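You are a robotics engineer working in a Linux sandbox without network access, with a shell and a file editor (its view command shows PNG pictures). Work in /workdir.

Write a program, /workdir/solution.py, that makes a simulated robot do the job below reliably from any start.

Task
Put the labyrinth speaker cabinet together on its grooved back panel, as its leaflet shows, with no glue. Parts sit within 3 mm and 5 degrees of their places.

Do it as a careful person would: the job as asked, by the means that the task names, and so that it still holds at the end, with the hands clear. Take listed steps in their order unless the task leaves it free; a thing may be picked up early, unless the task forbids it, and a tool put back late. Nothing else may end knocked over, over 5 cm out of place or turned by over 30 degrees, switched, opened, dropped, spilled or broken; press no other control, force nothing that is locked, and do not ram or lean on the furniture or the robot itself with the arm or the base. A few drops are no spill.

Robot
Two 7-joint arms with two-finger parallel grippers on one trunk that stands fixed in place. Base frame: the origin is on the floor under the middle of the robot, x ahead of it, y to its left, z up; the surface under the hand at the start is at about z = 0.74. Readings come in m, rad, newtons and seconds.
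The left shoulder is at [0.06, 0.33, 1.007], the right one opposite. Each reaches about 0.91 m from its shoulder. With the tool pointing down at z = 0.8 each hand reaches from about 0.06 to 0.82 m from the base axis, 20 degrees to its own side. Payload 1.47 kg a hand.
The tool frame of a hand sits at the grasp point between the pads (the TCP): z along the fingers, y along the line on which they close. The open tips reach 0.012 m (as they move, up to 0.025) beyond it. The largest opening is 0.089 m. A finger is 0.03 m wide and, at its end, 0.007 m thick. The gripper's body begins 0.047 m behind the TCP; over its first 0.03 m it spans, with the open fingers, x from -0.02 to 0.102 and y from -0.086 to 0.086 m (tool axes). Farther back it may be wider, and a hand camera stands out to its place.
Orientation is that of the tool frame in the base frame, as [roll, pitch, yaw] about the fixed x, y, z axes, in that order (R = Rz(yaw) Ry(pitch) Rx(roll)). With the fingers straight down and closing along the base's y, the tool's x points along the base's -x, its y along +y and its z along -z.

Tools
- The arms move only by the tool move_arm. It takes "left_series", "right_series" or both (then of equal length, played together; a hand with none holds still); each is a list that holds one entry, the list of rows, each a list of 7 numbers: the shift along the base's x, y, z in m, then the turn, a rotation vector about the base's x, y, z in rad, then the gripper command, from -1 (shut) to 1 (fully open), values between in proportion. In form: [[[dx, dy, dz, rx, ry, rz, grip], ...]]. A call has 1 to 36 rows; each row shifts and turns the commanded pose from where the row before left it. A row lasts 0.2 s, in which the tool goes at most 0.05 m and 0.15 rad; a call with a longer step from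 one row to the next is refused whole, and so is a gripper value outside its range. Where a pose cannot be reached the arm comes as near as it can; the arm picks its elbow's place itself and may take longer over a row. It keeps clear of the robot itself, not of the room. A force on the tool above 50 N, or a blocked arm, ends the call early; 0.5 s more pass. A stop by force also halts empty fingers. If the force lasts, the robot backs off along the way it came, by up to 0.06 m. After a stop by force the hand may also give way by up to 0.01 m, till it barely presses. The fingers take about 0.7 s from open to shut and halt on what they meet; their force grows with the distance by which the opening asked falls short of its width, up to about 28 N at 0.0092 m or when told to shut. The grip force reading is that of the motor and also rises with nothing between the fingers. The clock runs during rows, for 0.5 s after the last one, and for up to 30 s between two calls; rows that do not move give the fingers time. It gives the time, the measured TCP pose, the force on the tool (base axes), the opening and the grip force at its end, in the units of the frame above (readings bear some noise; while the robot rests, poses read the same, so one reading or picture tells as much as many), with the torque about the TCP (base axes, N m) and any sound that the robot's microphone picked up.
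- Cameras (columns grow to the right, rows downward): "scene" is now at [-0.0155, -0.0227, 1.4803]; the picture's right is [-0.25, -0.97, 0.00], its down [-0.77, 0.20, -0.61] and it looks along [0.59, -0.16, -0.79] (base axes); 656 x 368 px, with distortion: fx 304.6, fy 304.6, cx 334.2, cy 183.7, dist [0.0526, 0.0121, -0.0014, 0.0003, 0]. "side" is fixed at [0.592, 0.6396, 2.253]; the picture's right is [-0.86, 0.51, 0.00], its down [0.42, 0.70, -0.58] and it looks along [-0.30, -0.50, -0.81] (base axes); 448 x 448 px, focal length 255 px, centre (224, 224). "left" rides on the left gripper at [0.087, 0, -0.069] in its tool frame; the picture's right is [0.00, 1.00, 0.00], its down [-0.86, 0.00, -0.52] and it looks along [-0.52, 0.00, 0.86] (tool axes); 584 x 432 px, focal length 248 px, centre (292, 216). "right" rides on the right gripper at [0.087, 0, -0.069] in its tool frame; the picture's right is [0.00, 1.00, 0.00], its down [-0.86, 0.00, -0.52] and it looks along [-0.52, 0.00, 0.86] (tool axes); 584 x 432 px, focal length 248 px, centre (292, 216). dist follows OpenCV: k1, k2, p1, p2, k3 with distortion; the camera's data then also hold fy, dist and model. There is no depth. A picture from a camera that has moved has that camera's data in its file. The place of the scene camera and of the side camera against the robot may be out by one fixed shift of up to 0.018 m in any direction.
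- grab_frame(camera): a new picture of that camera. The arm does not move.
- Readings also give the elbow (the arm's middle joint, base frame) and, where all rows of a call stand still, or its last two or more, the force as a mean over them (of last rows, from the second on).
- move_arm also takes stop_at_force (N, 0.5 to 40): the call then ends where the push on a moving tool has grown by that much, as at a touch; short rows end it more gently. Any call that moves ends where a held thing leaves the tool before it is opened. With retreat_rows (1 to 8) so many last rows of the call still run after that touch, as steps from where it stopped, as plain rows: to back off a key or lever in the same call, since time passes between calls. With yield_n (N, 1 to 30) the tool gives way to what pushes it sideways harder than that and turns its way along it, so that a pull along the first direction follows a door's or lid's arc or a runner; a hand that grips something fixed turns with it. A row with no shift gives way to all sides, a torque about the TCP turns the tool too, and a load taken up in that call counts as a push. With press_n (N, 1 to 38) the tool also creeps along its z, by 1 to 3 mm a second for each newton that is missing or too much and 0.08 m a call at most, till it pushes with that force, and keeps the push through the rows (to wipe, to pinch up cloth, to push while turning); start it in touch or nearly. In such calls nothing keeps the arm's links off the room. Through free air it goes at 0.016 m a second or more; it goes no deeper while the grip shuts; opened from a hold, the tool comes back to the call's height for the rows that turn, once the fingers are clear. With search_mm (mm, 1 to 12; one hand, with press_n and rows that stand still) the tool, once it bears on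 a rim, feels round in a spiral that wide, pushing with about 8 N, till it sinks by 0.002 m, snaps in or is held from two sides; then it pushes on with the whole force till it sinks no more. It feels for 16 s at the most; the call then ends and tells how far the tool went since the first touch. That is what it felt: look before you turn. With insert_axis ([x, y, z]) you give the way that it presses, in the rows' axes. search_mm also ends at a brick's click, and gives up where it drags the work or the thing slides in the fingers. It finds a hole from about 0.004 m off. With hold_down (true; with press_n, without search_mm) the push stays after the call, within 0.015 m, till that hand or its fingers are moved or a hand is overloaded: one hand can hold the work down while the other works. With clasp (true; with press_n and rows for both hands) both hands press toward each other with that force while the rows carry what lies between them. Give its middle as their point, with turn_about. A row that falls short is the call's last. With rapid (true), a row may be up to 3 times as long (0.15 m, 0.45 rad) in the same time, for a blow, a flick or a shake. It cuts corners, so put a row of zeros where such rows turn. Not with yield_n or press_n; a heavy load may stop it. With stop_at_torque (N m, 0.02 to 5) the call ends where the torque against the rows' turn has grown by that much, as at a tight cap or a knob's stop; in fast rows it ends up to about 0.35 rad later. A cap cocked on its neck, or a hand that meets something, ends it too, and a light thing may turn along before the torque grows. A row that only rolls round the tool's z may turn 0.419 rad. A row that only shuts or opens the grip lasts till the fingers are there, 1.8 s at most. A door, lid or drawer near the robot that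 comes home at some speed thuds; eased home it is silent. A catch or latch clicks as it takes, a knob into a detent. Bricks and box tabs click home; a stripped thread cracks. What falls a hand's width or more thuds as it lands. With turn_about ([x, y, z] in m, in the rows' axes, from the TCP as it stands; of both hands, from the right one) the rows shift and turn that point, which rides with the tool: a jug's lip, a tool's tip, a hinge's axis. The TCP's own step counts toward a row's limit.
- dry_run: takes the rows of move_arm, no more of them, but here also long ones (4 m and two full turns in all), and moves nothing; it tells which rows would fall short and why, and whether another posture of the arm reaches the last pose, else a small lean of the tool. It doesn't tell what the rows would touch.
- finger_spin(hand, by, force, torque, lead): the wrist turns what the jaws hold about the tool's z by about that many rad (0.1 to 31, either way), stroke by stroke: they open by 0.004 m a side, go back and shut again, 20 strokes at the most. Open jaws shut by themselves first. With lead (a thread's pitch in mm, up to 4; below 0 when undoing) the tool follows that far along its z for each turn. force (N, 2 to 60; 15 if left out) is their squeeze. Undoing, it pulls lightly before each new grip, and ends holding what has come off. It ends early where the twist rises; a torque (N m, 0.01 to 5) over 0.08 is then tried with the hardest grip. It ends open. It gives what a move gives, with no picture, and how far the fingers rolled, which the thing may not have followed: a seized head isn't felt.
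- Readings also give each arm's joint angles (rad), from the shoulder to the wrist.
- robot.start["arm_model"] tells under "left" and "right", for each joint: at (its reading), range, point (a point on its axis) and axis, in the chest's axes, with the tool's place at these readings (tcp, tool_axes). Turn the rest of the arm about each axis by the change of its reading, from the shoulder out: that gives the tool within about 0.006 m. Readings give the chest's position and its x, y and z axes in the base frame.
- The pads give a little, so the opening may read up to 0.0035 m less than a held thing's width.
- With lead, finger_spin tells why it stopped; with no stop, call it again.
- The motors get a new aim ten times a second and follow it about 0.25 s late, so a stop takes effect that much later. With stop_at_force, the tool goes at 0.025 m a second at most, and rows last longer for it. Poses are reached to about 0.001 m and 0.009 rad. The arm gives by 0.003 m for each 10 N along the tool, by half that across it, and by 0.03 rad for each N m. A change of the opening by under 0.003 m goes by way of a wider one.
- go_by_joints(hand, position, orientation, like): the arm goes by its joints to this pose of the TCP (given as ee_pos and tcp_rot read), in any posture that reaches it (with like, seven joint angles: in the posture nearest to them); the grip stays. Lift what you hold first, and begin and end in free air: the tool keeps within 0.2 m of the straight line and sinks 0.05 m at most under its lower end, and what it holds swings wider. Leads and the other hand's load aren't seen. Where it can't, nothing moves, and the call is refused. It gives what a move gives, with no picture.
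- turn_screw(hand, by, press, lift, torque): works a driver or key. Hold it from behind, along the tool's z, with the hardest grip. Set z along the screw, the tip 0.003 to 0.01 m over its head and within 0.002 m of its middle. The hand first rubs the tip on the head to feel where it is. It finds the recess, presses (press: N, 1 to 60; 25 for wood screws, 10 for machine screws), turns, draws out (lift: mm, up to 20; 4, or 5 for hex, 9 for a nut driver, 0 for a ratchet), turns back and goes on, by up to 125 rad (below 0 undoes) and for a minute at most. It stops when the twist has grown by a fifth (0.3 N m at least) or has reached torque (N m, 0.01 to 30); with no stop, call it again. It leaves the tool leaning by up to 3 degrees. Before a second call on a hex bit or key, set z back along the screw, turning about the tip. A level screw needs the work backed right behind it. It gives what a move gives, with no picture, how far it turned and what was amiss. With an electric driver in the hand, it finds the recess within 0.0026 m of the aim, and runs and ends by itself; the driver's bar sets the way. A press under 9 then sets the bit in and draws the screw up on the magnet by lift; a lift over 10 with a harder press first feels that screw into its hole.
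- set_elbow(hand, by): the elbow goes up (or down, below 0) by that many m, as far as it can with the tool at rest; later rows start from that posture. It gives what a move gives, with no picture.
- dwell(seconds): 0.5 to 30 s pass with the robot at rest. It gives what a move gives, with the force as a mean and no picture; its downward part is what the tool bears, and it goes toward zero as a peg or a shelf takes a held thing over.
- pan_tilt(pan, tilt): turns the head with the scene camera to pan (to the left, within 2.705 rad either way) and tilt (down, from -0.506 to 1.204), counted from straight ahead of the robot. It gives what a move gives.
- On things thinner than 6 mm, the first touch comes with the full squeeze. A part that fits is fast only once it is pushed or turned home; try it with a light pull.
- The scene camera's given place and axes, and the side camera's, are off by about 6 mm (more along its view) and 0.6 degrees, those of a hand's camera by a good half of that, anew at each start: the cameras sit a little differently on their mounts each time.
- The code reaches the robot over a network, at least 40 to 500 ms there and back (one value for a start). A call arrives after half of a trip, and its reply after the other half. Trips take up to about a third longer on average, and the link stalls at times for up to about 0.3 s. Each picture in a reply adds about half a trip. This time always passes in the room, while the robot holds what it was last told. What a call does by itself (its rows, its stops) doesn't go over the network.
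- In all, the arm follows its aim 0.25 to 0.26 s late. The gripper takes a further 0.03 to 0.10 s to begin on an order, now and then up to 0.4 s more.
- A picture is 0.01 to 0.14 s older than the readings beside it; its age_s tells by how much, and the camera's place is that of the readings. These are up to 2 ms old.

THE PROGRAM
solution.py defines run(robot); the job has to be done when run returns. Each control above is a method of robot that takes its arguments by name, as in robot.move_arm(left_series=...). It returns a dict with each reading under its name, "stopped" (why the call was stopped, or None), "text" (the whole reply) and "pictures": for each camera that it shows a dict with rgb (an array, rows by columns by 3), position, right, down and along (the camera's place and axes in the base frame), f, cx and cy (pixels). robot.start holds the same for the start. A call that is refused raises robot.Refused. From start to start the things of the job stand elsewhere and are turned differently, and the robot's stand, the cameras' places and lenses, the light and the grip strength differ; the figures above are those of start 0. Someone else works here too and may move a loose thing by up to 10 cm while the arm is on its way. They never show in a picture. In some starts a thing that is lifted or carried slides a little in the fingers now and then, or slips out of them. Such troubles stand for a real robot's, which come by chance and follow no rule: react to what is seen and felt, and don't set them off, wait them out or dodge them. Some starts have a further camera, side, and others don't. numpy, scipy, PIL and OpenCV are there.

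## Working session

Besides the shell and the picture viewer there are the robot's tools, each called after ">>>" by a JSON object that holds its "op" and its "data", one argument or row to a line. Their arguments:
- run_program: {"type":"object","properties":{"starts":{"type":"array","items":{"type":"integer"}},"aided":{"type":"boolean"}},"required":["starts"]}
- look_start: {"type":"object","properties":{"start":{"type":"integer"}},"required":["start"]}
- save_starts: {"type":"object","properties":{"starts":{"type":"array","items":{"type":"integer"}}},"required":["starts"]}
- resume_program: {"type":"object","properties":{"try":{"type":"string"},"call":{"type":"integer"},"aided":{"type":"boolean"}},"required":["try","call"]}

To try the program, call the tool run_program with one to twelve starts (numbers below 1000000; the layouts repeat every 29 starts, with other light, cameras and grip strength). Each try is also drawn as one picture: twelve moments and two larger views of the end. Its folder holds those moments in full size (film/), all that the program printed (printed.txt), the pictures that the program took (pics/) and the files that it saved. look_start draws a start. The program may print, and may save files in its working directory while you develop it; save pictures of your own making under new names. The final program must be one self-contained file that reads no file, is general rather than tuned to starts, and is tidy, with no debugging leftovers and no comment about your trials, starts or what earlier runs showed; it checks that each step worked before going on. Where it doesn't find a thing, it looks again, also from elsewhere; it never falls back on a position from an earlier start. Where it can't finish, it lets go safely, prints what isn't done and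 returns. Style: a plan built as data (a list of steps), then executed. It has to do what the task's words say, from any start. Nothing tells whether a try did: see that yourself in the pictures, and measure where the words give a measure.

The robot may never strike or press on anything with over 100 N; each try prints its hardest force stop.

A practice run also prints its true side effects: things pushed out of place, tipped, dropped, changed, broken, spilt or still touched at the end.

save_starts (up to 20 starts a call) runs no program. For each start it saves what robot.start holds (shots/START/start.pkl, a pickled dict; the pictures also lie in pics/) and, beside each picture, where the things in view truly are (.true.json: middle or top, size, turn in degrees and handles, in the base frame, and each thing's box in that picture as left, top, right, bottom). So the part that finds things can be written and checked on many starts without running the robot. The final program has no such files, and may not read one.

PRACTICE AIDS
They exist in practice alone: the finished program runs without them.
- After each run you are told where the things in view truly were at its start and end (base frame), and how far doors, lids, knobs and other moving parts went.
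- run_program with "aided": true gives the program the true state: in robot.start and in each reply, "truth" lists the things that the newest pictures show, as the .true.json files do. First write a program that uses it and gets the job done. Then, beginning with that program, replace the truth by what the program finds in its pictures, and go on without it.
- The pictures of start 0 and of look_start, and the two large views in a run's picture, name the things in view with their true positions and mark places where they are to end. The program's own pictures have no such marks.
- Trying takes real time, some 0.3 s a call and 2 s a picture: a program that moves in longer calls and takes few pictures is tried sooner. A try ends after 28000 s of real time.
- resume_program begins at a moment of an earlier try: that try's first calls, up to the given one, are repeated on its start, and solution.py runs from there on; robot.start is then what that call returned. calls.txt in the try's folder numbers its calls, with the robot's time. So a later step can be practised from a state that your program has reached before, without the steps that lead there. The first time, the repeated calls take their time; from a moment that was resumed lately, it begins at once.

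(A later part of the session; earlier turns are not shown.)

```bash
cd /workdir && cat src/c_vision.py
```

```text
# ---------------------------------------------------------------- cameras and edge fitting

CAMERA_MOUNT = pose((0.0867, 0, -0.0693), axes=spin((0, -31.12 * DEG, 0)) @ spin(UP * np.pi / 2))
# A finger from its tip back: half its width, its thickness, and from where to where behind the tip (mm).
FINGER = ((15, 7, 0, 10), (15, 12.5, 10, 40), (14, 19, 40, 51), (10, 24, 51, 57), (10, 49, 57, 90))


def finger_reach(opening):
    """How far the fingertips stand beyond the tool point."""
    return 0.0242 - (opening / 2 - 0.005) ** 2 / 0.125


def gripper_boxes(opening):
    """The gripper as (pose, half size) boxes in the tool frame."""
    half, tip = opening / 2 / MM, finger_reach(opening) / MM
    spans = [((-23, 23), (-52, 52), (-75, -47)), ((-48, 33), (-52, 52), (-170, -75)),
             ((60, 102), (-18, 18), (-100, -72))]
    for side in (1, -1):
        for width, thickness, front, back in FINGER:
            spans.append(((-width, width), (side * half, side * (half + thickness)), (tip - back, tip - front)))
    return [(pose(np.mean(s, axis=1) * MM), np.ptp(s, axis=1) * MM / 2) for s in spans]


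def first_hit(eye, rays, T, half):
    """The multiple of each ray at which it enters a box, or infinity."""
    start = apply(inverse(T), eye)
    step = rays @ T[:3, :3]
    step[np.abs(step) < 1e-9] = 1e-9
    a, b = (-half - start) / step, (half - start) / step
    enter, leave = np.minimum(a, b).max(-1), np.maximum(a, b).min(-1)
    return np.where((enter < leave) & (leave > 0), enter, np.inf)


class View:
    """A picture of a hand's camera, with the state of both hands when it was taken."""

    def __init__(self, arm, picture, arms):
        self.arm = arm
        self.image = np.asarray(picture['rgb'], np.float32)
        self.shade = np.log(cv2.GaussianBlur(self.image, (0, 0), 0.7) + 6)
        self.warmth = self.shade[..., 0] - self.shade[..., 2]
        self.focal = picture['f']
        self.centre = np.array([picture['cx'], picture['cy']]) - 0.5
        self.tools = {a.name: a.T.copy() for a in arms}
        given = np.stack([picture['right'], picture['down'], picture['along']], 1)
        self.tools[arm.name][:3, :3] = spin(turn_of(given)) @ CAMERA_MOUNT[:3, :3].T
        self.hands = [(self.tools[a.name] @ T, half + 1.5 * MM)
                      for a in arms for T, half in gripper_boxes(a.opening)
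                      if a is not arm or T[0, 3] < 0.05]

    @property
    def camera(self):
        return self.tools[self.arm.name] @ self.arm.mount

    def project(self, points):
        q = apply(inverse(self.camera), points)
        return q[..., :2] / np.maximum(q[..., 2:], 1e-3) * self.focal + self.centre

    def in_frame(self, pixels, margin=4):
        return ((pixels[..., 0] > margin) & (pixels[..., 0] < self.image.shape[1] - 1 - margin)
                & (pixels[..., 1] > margin) & (pixels[..., 1] < self.image.shape[0] - 55))

    def sample(self, pixels, image=None):
        pixels = pixels.astype(np.float32)
        return cv2.remap(self.image if image is None else image, pixels[..., 0], pixels[..., 1],
                         cv2.INTER_CUBIC, borderMode=cv2.BORDER_REPLICATE)

    def hides(self, points, body, others):
        """Tells for each point of the body whether a hand or another body lies before it."""
        eye = self.camera[:3, 3]
        boxes = self.hands + [(b.where(self.tools), b.shape.half + 0.5 * MM) for b in others if b is not body]
        nearest = np.min([first_hit(eye, points - eye, T, half) for T, half in boxes], axis=0)
        return nearest < 1 - 1.5 * MM / np.linalg.norm(points - eye, axis=1)

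    def visible_edges(self, body, others):
        """The body's edge samples that show: body points, pixels, normals and brightness flags."""
        T = body.where(self.tools)
        eye = self.camera[:3, 3]
        rows = body.shape.edges(apply(inverse(T), eye))
        points, first, second = apply(T, rows[:, :3]), rows[:, 6:9] @ T[:3, :3].T, rows[:, 9:12] @ T[:3, :3].T
        pixels = self.project(points)
        along = unit(self.project(points + rows[:, 3:6] @ T[:3, :3].T * 1e-4) - pixels)
        normals = np.stack([along[:, 1], -along[:, 0]], 1)
        sight = eye - points
        scale = self.focal / (sight ** 2).sum(1)
        widths = [(face * sight).sum(1) * scale * rows[:, column]
                  for face, column in ((first, 12), (second, 13))]
        sliver = ((widths[0] > 0.6) & (widths[0] < 2.5)) | ((widths[1] > 0.6) & (widths[1] < 2.5))
        keep = (np.maximum(*widths) > 2.5) & ~sliver & self.in_frame(pixels)
        keep &= (widths[0] > 0) | (rows[:, 14] == 0)
        keep[keep] = ~self.hides(points[keep], body, others)
        return rows[keep, :3], pixels[keep], normals[keep], rows[keep, 14] > 0

    def hole_darkness(self, wall, T, others):
        """Above zero as far as a long wall's holes show where the pose T has them, below as far as they do not."""
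        total = 0.0
        for x in (-85, 85):
            points = apply(T, grid((x, x - 8, x + 8), [0], [30]) * MM)
            pixels, facing = self.project(points), unit(self.camera[:3, 3] - points[0]) @ T[:3, 2]
            if facing > 0.2 and self.in_frame(pixels).all() and not self.hides(points, wall, others).any():
                hole, *beside = self.sample(pixels[None], self.shade)[0].mean(1)
                total += facing * (min(min(beside) - hole, 0.5) - 0.15)
        return total

    def edge_profiles(self, pixels, normals, bright, reach):
        """Edge strength across each edge sample, at the returned offsets in pixels."""
        step = 0.25 if reach < 3 else 0.5
        offsets = np.arange(-reach - 2, reach + 2.01, step)
        line = pixels[:, None] + normals[:, None] * offsets[None, :, None]
        along = np.stack([-normals[:, 1], normals[:, 0]], 1)[:, None]
        colours = sum(self.sample(line + along * k) for k in (-1, 0, 1)) / 3
        slope = gaussian_filter1d(colours, 0.65 / step, axis=1, order=1) / step
        strength = np.sqrt((slope ** 2).mean(2))
        strength[bright[:, None] & (slope[..., :2].mean(2) < 0)] = 0
        level = colours.mean(2).mean(1, keepdims=True)
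        return offsets, strength / (1.5 + 0.02 * level)

    def find_edges(self, pixels, normals, bright, reach):
        """For each edge sample, the offset of the best edge within reach, and whether there is one."""
        offsets, strength = self.edge_profiles(pixels, normals, bright, reach)
        left, middle, right = strength[:, :-2], strength[:, 1:-1], strength[:, 2:]
        peak = (middle >= left) & (middle > right) & (middle > 1) & (np.abs(offsets[1:-1]) <= reach)
        merit = peak * np.sqrt(middle) * np.exp(-0.5 * (offsets[1:-1] / reach) ** 2)
        pick = np.arange(len(merit)), merit.argmax(1)
        a, b, c = left[pick], middle[pick], right[pick]
        fine = 0.5 * (a - c) / np.minimum(a - 2 * b + c, -1e-6) * (offsets[1] - offsets[0])
        return offsets[1:-1][pick[1]] + fine, merit[pick] > 0


@dataclass
class Fit:
    """Of count edge samples, the share that lies on an edge, and the same weighed by how well."""
    count: int
    support: float = 0.0
    merit: float = 0.0


def fit(body, views, others, play=ON_TABLE, reaches=(6, 4, 3, 2, 1.5, 1.5), calibrate=()):
    """Moves the body with all that it carries till its edges lie on those in the pictures. Its
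    play is given in its carrier's axes. The cameras of the arms in calibrate are adjusted too."""
    start = body.T.copy()
    pieces = [body] + [other for other in others if other.carrier is body]
    size = 6 + 6 * len(calibrate)
    prior = np.diag(np.concatenate([play] + [MOUNT_PLAY] * len(calibrate)) ** -2.0)
    axes = np.kron(np.eye(2), start[:3, :3])
    prior[:6, :6] = axes.T @ prior[:6, :6] @ axes
    for reach in reaches:
        slopes, misses, total = [], [], 0
        for view, piece in [(v, p) for v in views for p in pieces]:
            points, pixels, normals, bright = view.visible_edges(piece, others)
            total += len(points)
            if not len(points):
                continue
            offsets, found = view.find_edges(pixels, normals, bright, reach)
            points, normals = points[found] if piece is body else apply(piece.T, points[found]), normals[found]
            relative = inverse(view.camera) @ body.where(view.tools)
            q = apply(relative, points)
            pull = np.c_[normals, -(normals * q[:, :2]).sum(1) / q[:, 2]] * view.focal / q[:, 2:]
            local = pull @ relative[:3, :3]
            slope = np.zeros((len(points), size))
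            slope[:, :6] = np.c_[local, np.cross(points, local)]
            if view.arm in calibrate:
                first = 6 + 6 * calibrate.index(view.arm)
                slope[:, first:first + 6] = -np.c_[pull, np.cross(q, pull)]
            slopes.append(slope)
            misses.append(offsets[found])
        if sum(map(len, misses)) < 6:
            return Fit(total)
        slope, miss = np.vstack(slopes), np.concatenate(misses)
        moved = [inverse(start) @ body.T] + [inverse(CAMERA_MOUNT) @ arm.mount for arm in calibrate]
        moved = np.concatenate([np.r_[T[:3, 3], turn_of(T)] for T in moved])
        step = np.zeros(size)
        for scale in np.geomspace(reach / 2, max(reach / 6, 0.3), 6):
            weight = 1 / (1 + ((miss - slope @ step) / scale) ** 2)
            normal = slope.T @ (slope * weight[:, None]) + prior
            step = np.linalg.solve(normal, slope.T @ (miss * weight) - prior @ moved)
        body.T = body.T @ twist(step[:6])
        for i, arm in enumerate(calibrate):
            arm.mount = arm.mount @ twist(step[6 + 6 * i:12 + 6 * i])
    miss = np.abs(miss - slope @ step)
    return Fit(total, np.sum(miss < 0.8) / total, np.sum(np.exp(-2 * miss ** 2)) / total)
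```

```bash
cd /workdir && cat src/d_search.py
```

```text
# ---------------------------------------------------------------- searching for things

DIRECTIONS = 12
LEVEL, ANY_WAY = (1, 1, 0, 0, 0, 1), (1, 1, 1, 1, 1, 1)
BENCH = np.array([[0.24, -0.60], [0.96, 0.52]])


class Sight:
    """What a view shows that the known bodies do not account for."""

    def __init__(self, view, known):
        self.view, self.camera = view, view.camera
        height, width = view.warmth.shape
        pixels = grid(np.arange(height), np.arange(width))[:, ::-1].reshape(height, width, 2)
        self.rays = np.dstack([(pixels - view.centre) / view.focal, np.ones((height, width))]) @ self.camera[:3, :3].T
        self.hidden = ~view.in_frame(pixels) | np.isfinite(self.render(view.hands))
        warmth = view.warmth - view.arm.cast
        self.glare = view.image[..., 0] > 246
        self.tint = WOOD * ((warmth > 0.18) | self.glare) + BLUE * (warmth < -0.3)
        wood, blue = [self.render([(b.where(view.tools), b.shape.half + 1.5 * MM) for b in known if b.shape.tint == tint])
                      for tint in (WOOD, BLUE)]
        self.depth = np.where(self.hidden, 0, np.minimum(wood, blue))
        self.covered = np.isfinite(blue) | (np.isfinite(wood) & (self.tint != BLUE))
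        shade = view.shade.mean(2)
        self.glow = np.dstack([np.maximum(warmth, -0.1) + 0.3 * shade, shade]).astype(np.float32)
        self.distance = self.edge_distances(known)

    def render(self, boxes):
        depth = np.full(self.rays.shape[:2], np.inf)
        for T, half in boxes:
            corners = self.view.project(apply(T, grid(*[(-1, 1)] * 3) * half))
            (x0, y0), (x1, y1) = np.clip([corners.min(0), corners.max(0) + 2], 0, depth.shape[::-1]).astype(int)
            window = np.s_[y0:y1, x0:x1]
            depth[window] = np.minimum(depth[window], first_hit(self.camera[:3, 3], self.rays[window], T, half))
        return depth

    def edge_distances(self, known):
        """For each direction, every pixel's distance to the nearest unexplained edge of that direction."""
        layers = np.dstack([self.view.shade.mean(2), 1.5 * self.view.warmth])
        slopes = [cv2.Sobel(layers, cv2.CV_32F, *order) * 500 for order in ((1, 0), (0, 1))]
        stronger = np.argmax(slopes[0] ** 2 + slopes[1] ** 2, axis=2)[..., None]
        dx, dy = [np.take_along_axis(s, stronger, 2)[..., 0] for s in slopes]
        edges = cv2.Canny(dx.astype(np.int16), dy.astype(np.int16), 100, 200, L2gradient=True) > 0
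        explained = np.zeros(edges.shape, np.uint8)
        for body in known:
            _, pixels, normals, _ = self.view.visible_edges(body, known)
            along = normals[:, ::-1] * (2.5, -2.5)
            cv2.polylines(explained, np.round(np.stack([pixels - along, pixels + along], 1)).astype(np.int32), False, 1, 3)
        edges &= (explained == 0) & ~self.hidden
        angle = np.arctan2(dx, -dy)
        off = [np.abs(wrap(angle - np.pi * k / DIRECTIONS, np.pi)) > 16 * DEG for k in range(DIRECTIONS)]
        return np.array([cv2.distanceTransform((o | ~edges).astype(np.uint8), cv2.DIST_L2, 3) for o in off])

    def locate(self, points):
        """Pixel indices of points in the camera's frame, and whether the points would show."""
        pixels = points[..., :2] / np.maximum(points[..., 2:], 1e-3) * self.view.focal + self.view.centre
        column, row = np.moveaxis(np.clip(pixels + 0.5, 0, np.array(self.depth.shape[::-1]) - 1).astype(int), -1, 0)
        return row, column, (points[..., 2] > 0.02) & (points[..., 2] < self.depth[row, column] + 4 * MM)

    def colour_votes(self, shape, poses):
        """For each pose, the shares of the body that show its colour anew, its colour at all, and another one."""
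        relative = inverse(self.camera) @ poses
        row, column, shows = self.locate(shape.core @ relative[:, :3, :3].swapaxes(1, 2) + relative[:, None, :3, 3])
        right = self.tint[row, column] == shape.tint
        return np.array([shows & right & ~self.covered[row, column], shows & right, shows & ~right]).mean(2)

    def edge_votes(self, shape, poses, blur):
        """For each pose, by how much the edges that are found outweigh those that are missing."""
        rows = shape.rows[np.linspace(0, len(shape.rows) - 1, 120).astype(int)]
        relative = inverse(self.camera) @ poses
        turn, shift = relative[:, :3, :3].swapaxes(1, 2), relative[:, None, :3, 3]
        points, tangents = rows[:, :3] @ turn + shift, rows[:, 3:6] @ turn
        facing = np.minimum(((rows[:, 6:9] @ turn) * points).sum(2), ((rows[:, 9:12] @ turn) * points).sum(2)) < 0
        row, column, shows = self.locate(points)
        heading = tangents[..., :2] * points[..., 2:] - points[..., :2] * tangents[..., 2:]
        direction = np.round(np.arctan2(heading[..., 1], heading[..., 0]) / np.pi * DIRECTIONS).astype(int)
        miss = self.distance[direction % DIRECTIONS, row, column] / (0.7 + blur * self.view.focal / np.abs(points[..., 2]))
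        return ((np.exp(-0.5 * miss ** 2) - 0.3) * (shows & facing)).mean(1)

    def ridge_votes(self, poses):
        """For each pose of a dowel, how well each half and each end of it stands out as an even, warm bar."""
        relative = inverse(self.camera) @ poses
        middle, along = relative[:, None, :3, 3], relative[:, None, :3, 2]
        across = unit(np.cross(middle, along))
        beyond = np.cross(across, unit(middle)) * 3 * MM * (1 + np.abs((along * unit(middle)).sum(2, keepdims=True)))
        length, width = np.hsplit(grid((-15, -12, -6, 0, 6, 12, 15), (-5, -1.8, 0, 1.8, 5)), 2)
        points = middle + (length * along + width * across) * MM + np.fix(length / 15) * beyond
        shows = self.locate(points)[2].reshape(-1, 7, 5)
        pixels = points[..., :2] / points[..., 2:] * self.view.focal + self.view.centre
        glow, shade = np.moveaxis(self.view.sample(pixels, self.glow).reshape(-1, 7, 5, 2), 3, 0)
        bar, around = glow[:, 1:6, 1:4].mean(2), np.where(shows, glow, -np.inf)
        dark = np.maximum(shade[:, 1:6, ::4].max(2) - shade[:, 1:6, 1:4].max(2) - 0.15, 0)
        bar = bar - 0.5 * dark - 0.6 * np.abs(bar - np.median(bar, 1, keepdims=True))
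        sides = np.tanh(10 * (bar - around[:, 1:6, ::4].max(2))) * (shows[:, 1:6, 2] & shows[:, 1:6, ::4].any(2))
        ends = np.tanh(10 * (bar[:, ::4] - around[:, ::6, 1:4].max(2))) * (shows[:, 1::4, 2] & shows[:, ::6, 2])
        return np.c_[sides[:, :3].mean(1), sides[:, 2:].mean(1), ends]


def rate(shape, poses, sights, blur):
    if shape is DOWEL:
        votes = sum(sight.ridge_votes(poses) for sight in sights) / min(len(sights), 3)
        return np.maximum(votes + 0.25, 0).prod(1) ** 0.25 - 0.25 + 0.05 * votes.mean(1)
    total = np.zeros(len(poses))
    for sight in sights:
        new, _, wrong = sight.colour_votes(shape, poses)
        total += sight.edge_votes(shape, poses, blur) + 0.2 * new - 0.5 * wrong
    return total


def in_batches(function, poses):
    return np.concatenate([function(poses[i:i + 4000]) for i in range(0, len(poses), 4000)] or [[]])


def tinted(shape, points, sights):
    """Tells for each point whether it shows, and always in the shape's colour."""
    seen, refuted = np.zeros((2, *points.shape[:-1]), bool)
    for sight in sights:
        row, column, shows = sight.locate(apply(inverse(sight.camera), points))
        right = cv2.dilate((sight.tint == shape.tint).astype(np.uint8), np.ones((9, 9)))[row, column] > 0
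        seen |= shows & right
        refuted |= shows & ~right
    return seen & ~refuted


def scatter(shape, axes, height, sights, step, area=BENCH):
    """The poses on a grid, turned every way about the vertical, at which the colours fit the shape."""
    places = grid(np.arange(*area[:, 0], step), np.arange(*area[:, 1], step), [height])
    places, radius = places[tinted(shape, places, sights)], np.linalg.norm(shape.half[:2])
    yaws = np.linspace(0, 2 * np.pi, 2 * int(np.pi * radius / step + 6), endpoint=False)
    poses = np.tile(np.eye(4), (len(places), len(yaws), 1, 1))
    poses[..., :3, :3] = spin(np.outer(yaws, UP)) @ axes
    poses[..., :3, 3] = places[:, None]
    return coloured(shape, poses.reshape(-1, 4, 4), sights)


def coloured(shape, poses, sights):
    def fits(batch):
        _, right, wrong = sum(sight.colour_votes(shape, batch) for sight in sights)
        return (right > 0.3) & (wrong < 0.3 * right)

    return poses[in_batches(fits, poses) > 0]


class Terrain:
    """The heights of the table and of what is known to stand on it."""
    cell = 2.5 * MM

    def __init__(self, bodies):
        self.size = (np.ptp(BENCH, axis=0) / self.cell).astype(int)
        eye = np.r_[BENCH.mean(0), 1e3]
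        rays = grid(*map(np.arange, self.size), [0]) * self.cell + np.r_[BENCH[0], TABLE] - eye
        hits = np.min([np.ones(len(rays))] + [first_hit(eye, rays, b.where(), b.shape.half)
                                              for b in bodies if not b.in_hand()], axis=0)
        self.heights = (eye[2] + hits * rays[:, 2]).reshape(self.size)

    def height_at(self, places):
        index = np.clip((places - BENCH[0]) / self.cell + 0.5, 0, self.size - 1).astype(int)
        return self.heights[index[..., 0], index[..., 1]]

    def bedded(self, shape, T):
        """The nearest pose in which the shape lies flat on the table or on something else."""
        lowered = self.lowered(shape, shape.laid_flat(T), T[None, :2, 3])[0]
        heights = np.r_[TABLE, self.height_at(T[:2, 3])] + shape.depth_below(lowered)
        lowered[2, 3] = min(*heights, lowered[2, 3], key=lambda z: abs(z - T[2, 3]))
        return lowered

    def lowered(self, shape, axes, places):
        """The poses at which a shape that is turned so comes to touch, when lowered at the places."""
        points = shape.skin @ axes.T
        points = points[(np.abs(shape.skin) > shape.half - 1e-6) @ np.ones(3) > 1 - (len(points) < 400)]
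        poses = np.tile(pose(axes=axes), (len(places), 1, 1))
        poses[:, :3, 3] = np.c_[places, (self.height_at(places[:, None] + points[:, :2]) - points[:, 2]).max(1)]
        return poses


def strew(shape, terrain, sights, places, step, leaning):
    """The poses in which a fallen part might lie, flat on a face or leaning, and where its colour shows."""
    if leaning:
        attitudes = Rotation.random(500, 0).as_matrix()
    else:
        yaws = np.linspace(0, np.pi, int(np.pi * shape.half.max() / step + 6), endpoint=False)
        faces = AXES[1:2] if shape is DOWEL else AXES
        attitudes = [spin(UP * yaw) @ spin(-face * np.pi / 2) for yaw in yaws for face in faces]
        attitudes += [np.eye(3)] * (shape is DOWEL)
    columns = np.c_[places, np.full(len(places), TABLE)][:, None] + np.arange(0.003, 0.1, 0.006)[:, None] * UP
    places, found = places[tinted(shape, columns, sights).any(1)], []
    for axes in attitudes:
        poses = terrain.lowered(shape, axes, places)
        low = poses[:, 2, 3] - terrain.height_at(places) < 0.075
        propped = poses[:, 2, 3] > TABLE + shape.depth_below(axes) + 3 * MM
        found.append(coloured(shape, poses[low & (propped | (not leaning))], sights))
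    return np.concatenate(found)


def distinct(shape, poses, scores, count, apart, by_place=False):
    """The best poses that lie apart from each other, by their corners or by their place alone."""
    order, chosen = np.argsort(-scores)[:5000], []
    corners = apply(poses[order], shape.corners * (not by_place))
    while len(order) and len(chosen) < count:
        chosen.append(order[0])
        away = np.linalg.norm(corners - corners[0], axis=2).max(1) > apart
        order, corners = order[away], corners[away]
    return poses[chosen], scores[chosen]


def climb(shape, poses, sights, step, freedom=LEVEL, count=40):
    """Improves the best poses by ever smaller random changes, and returns them with their scores."""
    random = np.random.default_rng(0)
    scores = in_batches(lambda batch: rate(shape, batch, sights, step * 0.7), poses)
    poses, scores = distinct(shape, poses, scores, count, 2 * step)
    for size in np.geomspace(step * 0.6, 0.7 * MM, 7) if len(poses) else ():
        change = random.normal(size=(len(poses), 30, 6)) * size * freedom
        change[:, 0] = 0
        trials = np.repeat(poses[:, None], 30, axis=1)
        trials[..., :3, :3] = spin(change[..., 3:].reshape(-1, 3) / shape.half.max()).reshape(-1, 30, 3, 3) @ trials[..., :3, :3]
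        trials[..., :3, 3] += change[..., :3]
        rated = rate(shape, trials.reshape(-1, 4, 4), sights, max(size, MM)).reshape(-1, 30)
        poses, scores = trials[np.arange(len(poses)), rated.argmax(1)], rated.max(1)
    return distinct(shape, poses, scores, count, 4 * MM)
```

```bash
cd /workdir && cat src/e_arm.py
```

```text
# ---------------------------------------------------------------- arms

WIDEST = 0.089
PRESS_DOWN = dict(insert_axis=[0, 0, -1])


class Arm:
    """One arm. T is the measured pose of its tool and aim the pose that it was last sent to."""

    def __init__(self, robot, name, report):
        self.robot, self.name, self.report = robot, name, report
        self.side = 1 if name == 'left' else -1
        self.shoulder = np.array([0.06, 0.33 * self.side, 1.007])
        self.parking = pose((0.5, 0.6 * self.side, 1.03), axes=tool_axes(150 * DEG * self.side))
        self.mount = CAMERA_MOUNT.copy()
        self.cast = 0.0
        self.read(robot.start)
        self.aim = self.T.copy()
        self.grip = WIDEST
        self.load = self.grasp = None

    def read(self, reply):
        def get(key):
            return np.array(reply[f'{self.name}_{key}'], float)

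        self.T = pose(get('ee_pos'), axes=Rotation.from_euler('xyz', get('tcp_rot')).as_matrix())
        self.force = get('mean force' if f'{self.name}_mean force' in reply else 'contact_force')
        self.torque = get('torque')
        self.opening = float(get('gripper_width'))
        self.joints = get('joint angles')

    def where(self, tools=None):
        return self.T if tools is None else tools[self.name]

    def wrist_offset(self, T):
        return T[..., :3, 3] - 0.247 * T[..., :3, 2] - self.shoulder

    def bearing(self, T):
        offset = self.wrist_offset(T)
        return np.arctan2(offset[..., 1], offset[..., 0])

    def wrist_angle(self, T):
        """Roughly the last joint's angle at this pose."""
        return wrap(self.side * (heading_of(T) - self.bearing(T)) - np.pi + 0.1)

    def spare_reach(self, T):
        """How far the arm is from being stretched at this pose."""
        offset = self.wrist_offset(T)
        along = (offset * T[..., :3, 2]).sum(-1)
        across = np.sqrt(np.maximum((offset ** 2).sum(-1) - along ** 2, 0))
        return 0.649 - np.hypot(along, across - 0.076)

    def strain(self, T):
        """How awkward these tool poses are for the arm; infinite where it cannot take them."""
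        spare, wrist = self.spare_reach(T), np.abs(self.wrist_angle(T))
        lean = np.arccos(np.clip(-T[..., 2, 2], -1, 1))
        cost = 40 * np.maximum(0.06 - spare, 0) + 3 * np.maximum(wrist - 2.1, 0) + 2 * lean ** 2
        near = np.hypot(*np.moveaxis(self.wrist_offset(T), -1, 0)[:2]) < 0.2
        return np.where((spare < 0.006) | (wrist > 2.65) | (lean > 66 * DEG) | near, np.inf, cost)

    def within_reach(self, T, spare=0.005):
        inward = -unit(self.wrist_offset(T) * (1, 1, 0))
        for _ in range(150):
            if self.spare_reach(T) >= spare:
                break
            T = shifted(T, inward * 2 * MM)
        return T

    def rows(self, poses):
        grip = float(np.clip(2 * self.grip / WIDEST - 1, -1, 1))
        rows = [[float(v) for v in np.concatenate(gap(a, b))] + [grip] for a, b in zip([self.aim] + poses, poses)]
        return {f'{self.name}_series': [rows]}

    def can_follow(self, poses):
        poses = poses[::-1][::len(poses) // 36 + 1][::-1]
        return 'fall short' not in self.robot.dry_run(**self.rows(poses))['text']

    def send(self, poses, still=2, **options):
        """Leads the tool through the poses, a row each. Returns why it stopped, or None."""
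        path = [self.aim]
        for T in poses:
            shift, turn = gap(path[-1], T)
            count = int(max(np.linalg.norm(shift) / 0.049, np.linalg.norm(turn) / 0.149)) + 1
            path += [pose(T[:3, 3] - shift * s, axes=spin(-turn * s) @ T[:3, :3]) for s in np.arange(count)[::-1] / count]
        path = path[1:] + path[-1:] * still
        for first in range(0, len(path), 36):
            batch = path[first:first + 36]
            stop = self.take(self.robot.move_arm(**self.rows(batch), **options), batch[-1], 'press_n' in options)
            if stop:
                return stop
        return None

    def take(self, reply, goal, pressed=False):
        """Takes in the reply to a move. Returns why the tool stopped short of its goal, or None."""
        self.report(reply)
        shift, turn = gap(self.T, goal)
        astray = not pressed and (np.linalg.norm(shift) > 8 * MM or np.linalg.norm(turn) > 0.05)
        stop = reply['stopped'] or ('fell short' if astray else None)
        there = np.linalg.norm(shift) < 1.5 * MM and np.linalg.norm(turn) < 0.015
        self.aim = goal if there and not stop and not pressed else self.T.copy()
        if self.load and ('left the tool' in str(stop) or self.opening < max(self.grasp.width - 5 * MM, 1.5 * MM)):
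            raise Astray('has left the fingers', self.let_go())
        return stop

    def let_go(self):
        part, self.load = self.load, None
        part.pass_to(None)
        return part

    def line(self, start, goal, speed=0.04, laps=0):
        heading, lean = heading_of(start), lean_of(start)
        turn, bend = wrap(heading_of(goal) - heading) + 2 * np.pi * laps, lean_of(goal) - lean
        shift = goal[:3, 3] - start[:3, 3]
        steps = max(np.linalg.norm(shift) / speed, (abs(turn) + np.linalg.norm(bend)) / min(0.14, 6 * speed))
        count = int(np.ceil(steps - 1e-3))
        return [pose(start[:3, 3] + shift * s, axes=tool_axes(heading + turn * s, lean + bend * s))
                for s in np.arange(1, count + 1) / max(count, 1)]

    def swing(self, start, goal):
        """The path to a pose, turning the way round that the wrist allows."""
        now = self.joints[6] + wrap(self.wrist_angle(start) - self.joints[6])
        turn = wrap(heading_of(goal) - heading_of(start)) - self.bearing(goal) + self.bearing(start)
        laps = np.round((self.wrist_angle(goal) - now - self.side * turn) / (2 * np.pi))
        return self.line(start, goal, laps=self.side * laps)

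    def move(self, goal, speed=0.02, **options):
        return self.send(self.line(self.aim, goal, speed), **options)

    def feel(self, goal, force):
        """Goes slowly towards a pose, and tells whether something stopped it on the way."""
        return self.move(goal, 0.004, still=1, stop_at_force=force) is not None

    def settle(self, goal, tolerance=0.6 * MM, lever=0.05, tries=4):
        """Goes to a pose and corrects it by the readings. Tells whether something stopped the tool."""
        if self.move(goal, 0.008, still=1, stop_at_force=6):
            return True
        for _ in range(tries):
            shift, turn = gap(self.T, goal)
            if max(np.linalg.norm(shift), lever * np.linalg.norm(turn)) < tolerance:
                break
            self.aim = pose(goal[:3, 3] - 0.8 * shift, axes=spin(-0.8 * turn) @ goal[:3, :3])
            self.send([goal], still=1)
        return False

    def at_ease(self):
        """Whether the elbow is up and a little out, so that all joints have room."""
        return -0.5 < self.joints[2] < 1.0

    def fly(self, goal):
        """Goes by the joints, through free air, into an easy posture at the pose or else on the way there."""
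        ahead = pose((0.55, 0.25 * self.side, 1.0), axes=DOWNWARD)
        ahead[:3, :3] = tool_axes(heading_of(goal) + self.bearing(ahead) - self.bearing(goal))
        for T in (goal, ahead, self.parking):
            posture = [-self.side * self.bearing(T) - 0.3, 0.6, 0.4, 1.7, -0.2, 1.2, self.wrist_angle(T)]
            try:
                return self.take(self.robot.go_by_joints(
                    hand=self.name, position=T[:3, 3].tolist(), like=[float(angle) for angle in posture],
                    orientation=Rotation.from_matrix(T[:3, :3]).as_euler('xyz').tolist()), T)
            except self.robot.Refused:
                continue
        return None

    def set_grip(self, opening):
        self.grip = opening
        return self.send([], still=3)
```

```bash
cd /workdir && cat src/f_plan.py
```

```text
# ---------------------------------------------------------------- choosing grasps

@dataclass(frozen=True, eq=False)
class Grasp:
    """The tool's pose T on a part. Only a fitting grasp serves to put the part in its place, and only
    a square one to take it over. A part that is gripped askew may stay wider by the slack."""
    T: np.ndarray
    width: float
    opening: float
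    cost: float
    fitting: bool
    square: bool
    slack: float = 0.0

    def hand(self, opening):
        """Points on the hand while it closes from this opening."""
        points, shut = gripper_points(opening), gripper_points(self.width)
        return np.vstack([points, shut[shut[:, 2] > points[:, 2].max()]])


def pinches(shape, closing, approach, anchors, depth, pitches, spare, cost=0.0, fitting=False, width=None):
    """Grasps whose fingers enter at the anchors (mm) and reach so deep, pitched about the pads."""
    width = width or 2 * shape.half[closing]
    found = []
    for anchor in np.array(anchors) * MM:
        pads = anchor + np.array(approach) * depth * MM / 2
        for pitch, flip in grid(pitches, (1, -1)):
            z, y = spin(AXES[closing] * pitch * DEG) @ approach, AXES[closing] * flip
            T = pose(pads + z * (depth * MM / 2 - finger_reach(width)), axes=np.stack([np.cross(y, z), y, z], 1))
            body = gripper_points(width)[gripper_points(width)[:, 2] < -0.04]
            if box_distance(apply(T, body), np.eye(4), shape.half).min() > 5 * MM:
                off_centre = np.linalg.norm(np.cross(anchor, approach))
                found.append(Grasp(T, width, width + spare * MM, cost + abs(pitch) / 60 + 15 * off_centre,
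                                   fitting, pitch == 0))
    return found


@lru_cache(None)
def gripper_points(opening):
    """Points on the gripper and the wrist, in the tool frame."""
    clouds = []
    for T, half in gripper_boxes(opening) + [(pose((0, 0, -0.24)), np.array([0.055, 0.055, 0.07]))]:
        spacing = 8 * MM if T[2, 3] > -0.03 else 16 * MM if T[2, 3] > -0.1 else 32 * MM
        clouds.append(apply(T, box_skin(half, spacing)))
    return np.vstack(clouds)


def board_grasps(shape):
    x, y, z = shape.half / MM
    along = [s for s in (0, 12, -12, 26, -26, 45, -45) if abs(s) < x - 12]
    grasps = pinches(shape, 1, -UP, [(s, 0, z) for s in along], 25, (0, 15, -15, 30, -30), 18, fitting=True)
    grasps += pinches(shape, 1, -AXES[0], [(x, 0, 0)], 25, (0, 30, -30), 18, cost=1.5)
    flat = [(s, y, 0) for s in (0, 28, -28)]
    for depth, pitches, cost in ((2 * y - 1.5, (0,), 1), (2 * y - 4, (0,), 2), (2 * y - 6.5, (20, -20), 3)):
        grasps += pinches(shape, 2, -AXES[1], flat, depth, pitches, 16, cost)
    if shape is LONG_WALL:
        grasps += pinches(shape, 1, UP, [(s, 0, -z) for s in along[::2]], 25, (0, 30, -30), 18, cost=1)
    return grasps


def damper_grasps():
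    pitches = (0, 15, -15, 30, -30, 45, -45, 60, -60)
    return (pinches(DAMPER, 1, -UP, [(0, 0, 23)], 30, pitches, 16, fitting=True)
            + pinches(DAMPER, 1, -AXES[0], [(19.5, 0, 0)], 28, pitches[:7], 16)
            + pinches(DAMPER, 0, -UP, [(0, 0, 23)], 30, pitches, 18))


def dowel_grasps():
    grasps = pinches(DOWEL, 1, -UP, [(0, 0, 15)], 12, (0, 12, -12, 24, -24), 16, fitting=True)
    grasps += pinches(DOWEL, 1, -AXES[0], [(3, 0, 19)], 5, (0,), 12)
    grasps += pinches(DOWEL, 2, -AXES[0], [(3, 0, 0), (3, 7, 0), (3, 13.5, 0)], 5, (0,), 8, cost=3)
    across = pinches(DOWEL, 1, -AXES[0], [(3, 0, 0), (3, 0, 10)], 5, (0,), 8, cost=3)
    for grasp, skew in [(grasp, skew * DEG) for grasp in across[:2] for skew in (15, -15, 30, -30, 50, -50, 70, -70)]:
        length, width = np.abs(spin(UP * skew)[:2, :2]) @ (0.03, 0.006)
        T, slack = grasp.T @ pose(yaw=skew) @ pose((0.0165 - length / 2, 0, 0)), width - grasp.width
        grasps.append(replace(grasp, T=T, opening=grasp.opening + slack, cost=5 + abs(skew), square=False, slack=slack))
    return grasps + across


def baffle_grasps():
    return [grasp for depth, cost in ((22, 0), (15, 0.5), (10.5, 1))
            for grasp in pinches(BAFFLE, 0, -UP, [(109.35, 0, 6)], depth, (0,), 13, cost, True, 21.3 * MM)]


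def turns(*vectors):
    return [pose(axes=spin(np.array(v) * DEG)) for v in vectors]


@dataclass
class Handling:
    """How a kind of part may be held, the turns that leave it alike, and how it may be set down.
    Only the first so many of those turns serve to put it in its place."""
    grasps: list
    symmetries: list
    stances: list
    fitting_turns: int = 8


FLIPS = turns((0, 0, 0), (0, 0, 180), (180, 0, 0), (0, 180, 0))
HANDLING = {
    DIVIDER: Handling(board_grasps(DIVIDER), FLIPS, FLIPS[:1]),
    SHORT_WALL: Handling(board_grasps(SHORT_WALL), FLIPS, FLIPS[:1]),
    LONG_WALL: Handling(board_grasps(LONG_WALL), FLIPS[:2], FLIPS[:1]),
    DAMPER: Handling(damper_grasps(), [a @ b for a in FLIPS for b in turns((0, 0, 0), (90, 0, 0))],
                     turns((0, 0, 0), (0, 90, 0))),
    DOWEL: Handling(dowel_grasps(), [a @ b for a in turns(*[(0, 0, k) for k in range(0, 180, 30)]) for b in FLIPS],
                    turns((0, 90, 0)), 4),
    BAFFLE: Handling(baffle_grasps(), FLIPS[:1], turns((0, 0, 0), (0, 0, 180))),
}


class Clutter:
    """A map of how deep each point of the table lies within things that are not part of the kit."""
    origin, cell, size = np.array([0.3, -0.7]), 0.005, (170, 260)

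    def __init__(self, sights):
        cells = grid(*map(np.arange, self.size), [0]) * self.cell + np.r_[self.origin, TABLE]
        free, seen = np.zeros((2, len(cells)), bool)
        for sight in sights:
            row, column, shows = sight.locate(apply(inverse(sight.camera), cells))
            warmth = cv2.GaussianBlur(sight.view.warmth, (0, 0), 1)[row, column] - sight.view.arm.cast
            usable = ~sight.hidden[row, column]
            free |= usable & (warmth < 0.06) & ~sight.glare[row, column]
            seen |= usable & shows & ~sight.covered[row, column]
        taken = (~free & (seen | (cells[:, 0] > 0.85))).reshape(self.size).astype(np.uint8)
        taken = cv2.morphologyEx(cv2.morphologyEx(taken, cv2.MORPH_OPEN, np.ones((5, 5))), cv2.MORPH_CLOSE, np.ones((7, 7)))
        self.depth = (cv2.distanceTransform(taken, cv2.DIST_L2, 3) - cv2.distanceTransform(1 - taken, cv2.DIST_L2, 3)) * self.cell

    def depth_at(self, points):
        index = np.clip((points[..., :2] - self.origin) / self.cell + 0.5, 0, np.array(self.size) - 1).astype(int)
        return self.depth[index[..., 0], index[..., 1]]

    def cost(self, points):
        """Reaching over clutter costs a little, and much where it is low enough to touch what leans back."""
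        depth, height = self.depth_at(points), points[..., 2] - TABLE
        over = np.where(height < 0.26, depth + 0.01, 0).max(-1)
        return 25 * np.maximum(over, 0) + 400 * np.maximum((depth + 0.003 - 0.5 * height).max(-1), 0)


def clearance(points, bodies):
    """For each cloud of points, its distance from the table and the bodies, up to 3 cm."""
    nearest = np.minimum(points[..., 2].min(-1) - TABLE, 0.03)
    for body in bodies:
        T, half = body.where(), body.shape.half
        near = (np.abs(points - T[:3, 3]) < np.abs(T[:3, :3]) @ half + 0.03).all(-1)
        distance = np.full(near.shape, np.inf)
        distance[near] = box_distance(points[near], T, half)
        nearest = np.minimum(nearest, distance.min(-1))
    return nearest


SET_DOWN_COST, HANDOVER_COST = 7.0, 12.0


class Planner:
    """Finds the cheapest way for the hands to get a part to one of its entries. An entry is a list
    of poses of the part that one hand must be able to pass through, with a fitting grasp if so asked."""

    def __init__(self, bench, part, entries, fitting=True):
        self.bench, self.part = bench, part
        self.handling = HANDLING[part.shape]
        self.symmetries = np.array(self.handling.symmetries)
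        self.obstacles = [body for body in bench.bodies if part not in (body, body.carrier)]
        self.grasps = list(self.handling.grasps)
        if isinstance(part.carrier, Arm):
            self.grasps.append(replace(part.carrier.grasp, T=inverse(part.T), square=False))
        self.own = np.array([grasp.cost for grasp in self.grasps])
        self.direct = {arm: self.entry_costs(arm, entries, fitting) for arm in bench.arms}
        self.value = {arm: self.direct[arm].min((1, 2)) for arm in bench.arms}
        self.stands = self.meetings = None

    def hand_costs(self, arm, tools, hand, usable=True):
        """The costs of bringing the points of a hand to the tool poses."""
        cost = np.where(usable, arm.strain(tools), np.inf)
        usable = np.isfinite(cost)
        if usable.any():
            points = apply(tools[usable], hand)
            room = clearance(points, self.obstacles)
            cost[usable] += (np.where(room < 0.7 * MM, np.inf, 2 * np.maximum(1 - room / (7 * MM), 0) ** 2)
                             + self.bench.clutter.cost(points))
        return cost

    def costs(self, arm, poses, spare=None, fitting=False):
        """The costs of holding the part at the poses, by grasp, pose and symmetry."""
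        turned, fits = np.array(poses)[:, None] @ self.symmetries, np.arange(len(self.symmetries)) < self.handling.fitting_turns
        return np.array([self.hand_costs(arm, turned @ grasp.T, grasp.hand(grasp.width + spare if spare else grasp.opening),
                                         (fits & grasp.fitting) | (not fitting)) for grasp in self.grasps])

    def entry_costs(self, arm, entries, fitting):
        return np.stack([self.costs(arm, entry, 8 * MM, fitting).mean(1) for entry in entries], 1)

    def pick_costs(self):
        """The costs of picking the part up, by hand, grasp and symmetry."""
        tools = self.part.where() @ self.symmetries @ np.array([grasp.T for grasp in self.grasps])[:, None]
        return np.array([self.costs(arm, [self.part.where()])[:, 0] + self.bench.bad_luck(arm, tools)
                         for arm in self.bench.arms]) + self.own[:, None]

    def clear_shifts(self):
        """The shifts, shortest first, by which the part can slide without pushing anything."""
        T, shape = self.part.where(), self.part.shape
        skin, long_way = apply(T, shape.skin), T[:3, shape.half.argmax()]
        others = [(b.where(), b.shape.half) for b in self.obstacles if self.part.distance_from(b) < 0.16]
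        directions = spin(np.outer(np.arange(12) * 30 * DEG, UP)) @ unit(long_way * (1, 1, 0))
        for length, direction in product((0.012, 0.025, 0.05, 0.09, 0.15), directions):
            path = skin + np.linspace(0, length, 8)[:, None, None] * direction
            rooms = [box_distance(path, *other).min(1) for other in others] + [-self.bench.clutter.depth_at(path).max(1)]
            if all(room.min() > min(room[0], 2 * MM) - MM for room in rooms) and path[-1, :, 0].min() > 0.27:
                yield direction * length

    def choose_drag(self):
        """How to drag a lying part by its top to where it can be picked up: hand, tool pose and shift, or None."""
        T, shape, hand, options = self.part.where(), self.part.shape, gripper_points(0), []
        if shape.depth_below(T) > shape.half.min() + 0.015:
            return None
        long_way = T[:3, shape.half.argmax()] * shape.half.max()
        presses = {arm: np.array([pressing(T[:3, 3] + long_way * along + UP * shape.half.min(), heading, arm, lean)
                                  for along, heading, lean in grid((0, 0.6, -0.6), np.arange(24) * 15 * DEG, (0, 0.35, 0.7))])
                   for arm in self.bench.arms}
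        for shift in self.clear_shifts():
            if options and np.linalg.norm(shift) > np.linalg.norm(options[0][3]) + 0.03:
                break
            picking = min((self.costs(arm, [shifted(T, shift)]).min((1, 2)) + self.own).min() for arm in presses)
            for arm, tools in presses.items() if np.isfinite(picking) else ():
                costs = np.max([self.hand_costs(arm, pose(shift * s) @ tools, hand) for s in (0, 0.5, 1)], axis=0)
                costs += 30 * np.linalg.norm(apply(tools, [UP * finger_reach(0)])[:, 0] - T[:3, 3], axis=1)
                if np.isfinite(costs.min()):
                    options.append((costs.min() + picking, arm, tools[costs.argmin()], shift))
        return min(options, key=lambda option: option[0])[1:] if options else None

    def in_the_way(self):
        """The fewest other parts that have to go, from the top down, before the part can be picked up."""
        everything = self.obstacles
        near = [b for b in everything if b.shape in HANDLING and self.part.distance_from(b) < 0.06]
        for count in range(4):
            options = []
            for group in combinations(near, count):
                self.obstacles = [body for body in everything if body not in group]
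                options.append((self.pick_costs().min() + sum(8 * b.shape.half[0] for b in group), group))
            cost, group = min(options, key=lambda option: option[0], default=(np.inf, ()))
            if np.isfinite(cost):
                return sorted(group, key=lambda b: -b.where()[2, 3])
        raise Astray('lies where the fingers cannot get at it', self.part)

    def find_meetings(self, place):
        """For each hand and grasp, the ways to offer the part: (cost, other grasp, symmetry, pose)."""
        meetings = {arm: [[] for _ in self.grasps] for arm in self.bench.arms}
        for i, given in enumerate(self.grasps):
            boxes = gripper_boxes(given.opening)
            for j, taken in enumerate(self.grasps):
                tools = self.symmetries @ taken.T
                chosen = np.flatnonzero(taken.square & (np.abs(tools[:, :3, 2] @ given.T[:3, 2] + 0.1) < 0.45))
                points = apply(inverse(given.T) @ tools[chosen], gripper_points(taken.opening))
                rooms = np.min([box_distance(points, T, half).min(-1) for T, half in boxes], axis=0)
                for k, room in zip(chosen[rooms > 3 * MM], rooms[rooms > 3 * MM]):
                    for giver, taker in (self.bench.arms, self.bench.arms[::-1]):
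                        poses = offers(given.T, tools[k], giver, place)
                        cost = giver.strain(poses @ given.T) + taker.strain(poses @ tools[k]) + max(2 - room / 0.006, 0)
                        meetings[giver][i].append((cost.min(), j, k, poses[cost.argmin()]))
        return meetings

    def allow_regrasps(self, handovers):
        """Lowers the value of each grasp by what setting the part down or handing it over can gain."""
        arms = self.bench.arms
        if self.stands is None:
            self.stands = self.bench.free_stands(self.part)
            self.standing = {arm: self.costs(arm, self.stands) for arm in arms}
        if handovers and self.meetings is None:
            self.meetings = self.find_meetings(np.r_[self.stands[0][:2, 3], 0.92])
        for _ in range(3):
            self.onward = SET_DOWN_COST + np.min([(self.standing[arm].min(2) + (self.own + self.value[arm])[:, None])
                                                  [:len(self.handling.grasps)].min(0) for arm in arms], axis=0)
            for arm in arms:
                self.value[arm] = np.minimum(self.value[arm], (self.standing[arm].min(2) + self.onward).min(1))
                for i in range(len(self.grasps)) if self.meetings else ():
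                    self.value[arm][i] = min(self.value[arm][i], self.best_meeting(arm, i)[0])

    def best_meeting(self, arm, i):
        value = self.value[self.bench.other(arm)]
        options = [(cost + HANDOVER_COST + self.own[j] + value[j], j, k, T) for cost, j, k, T in self.meetings[arm][i]]
        return min(options, key=lambda option: option[0], default=(np.inf,))

    def widen_until(self, total):
        for limit, handovers in ((SET_DOWN_COST + 3, False), (SET_DOWN_COST + HANDOVER_COST + 3, True)):
            if total() > limit:
                self.allow_regrasps(handovers)
        if not np.isfinite(total()):
            raise Blocked('cannot be held in any useful way', self.part)

    def choose_pick(self):
        """The hand, the grasp and the symmetry with which to pick the part up."""
        arms, costs = self.bench.arms, self.pick_costs()
        if not np.isfinite(costs.min()):
            raise Blocked('is hemmed in', self.part)

        def totals():
            return costs + np.array([self.value[arm] for arm in arms])[..., None]

        self.widen_until(lambda: totals().min())
        a, i, k = np.unravel_index(totals().argmin(), costs.shape)
        return arms[a], self.grasps[i], self.symmetries[k]

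    def choose_move(self):
        """What the hand that holds the part does next, as the name of a move and its arguments."""
        arm = self.part.carrier
        direct = self.direct[arm][-1]
        self.widen_until(lambda: self.value[arm][-1] - 4)
        if direct.min() <= self.value[arm][-1]:
            entry, k = np.unravel_index(direct.argmin(), direct.shape)
            return 'enter', self.symmetries[k], entry
        costs = self.standing[arm][-1] + self.onward[:, None]
        if self.meetings is None or costs.min() <= self.best_meeting(arm, -1)[0]:
            stand, k = np.unravel_index(costs.argmin(), costs.shape)
            return 'set down', self.symmetries[k], self.stands[stand]
        _, j, k, T = self.best_meeting(arm, -1)
        return 'hand over', self.symmetries[k], (self.grasps[j], T @ self.symmetries[k])


def pressing(point, heading, arm, lean):
    """The tool pose, leaning towards the arm's shoulder, at which the shut fingertips touch the point."""
    axes = tool_axes(heading, np.cross(unit((point - arm.shoulder) * (1, 1, 0)), UP) * lean)
    tips = gripper_points(0) @ axes.T
    return pose(point - tips[tips[:, 2] < tips[:, 2].min() + MM].mean(0), axes=axes)


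def offers(given, taken, giver, place):
    """Poses of a part at which two hands with these grasps lean alike, each from its own side."""
    down, across = unit(given[:3, 2] + taken[:3, 2]), unit(given[:3, 2] - taken[:3, 2])
    own = np.stack([across, down, np.cross(across, down)], 1)
    poses = []
    for yaw in (0, 0.5, -0.5):
        pointing = spin(UP * yaw) @ (0, -giver.side, 0)
        axes = np.stack([pointing, -UP, np.cross(pointing, -UP)], 1) @ own.T
        poses.append(pose(place - axes @ (given[:3, 3] + taken[:3, 3]) / 2, axes=axes))
    return np.array(poses)
```

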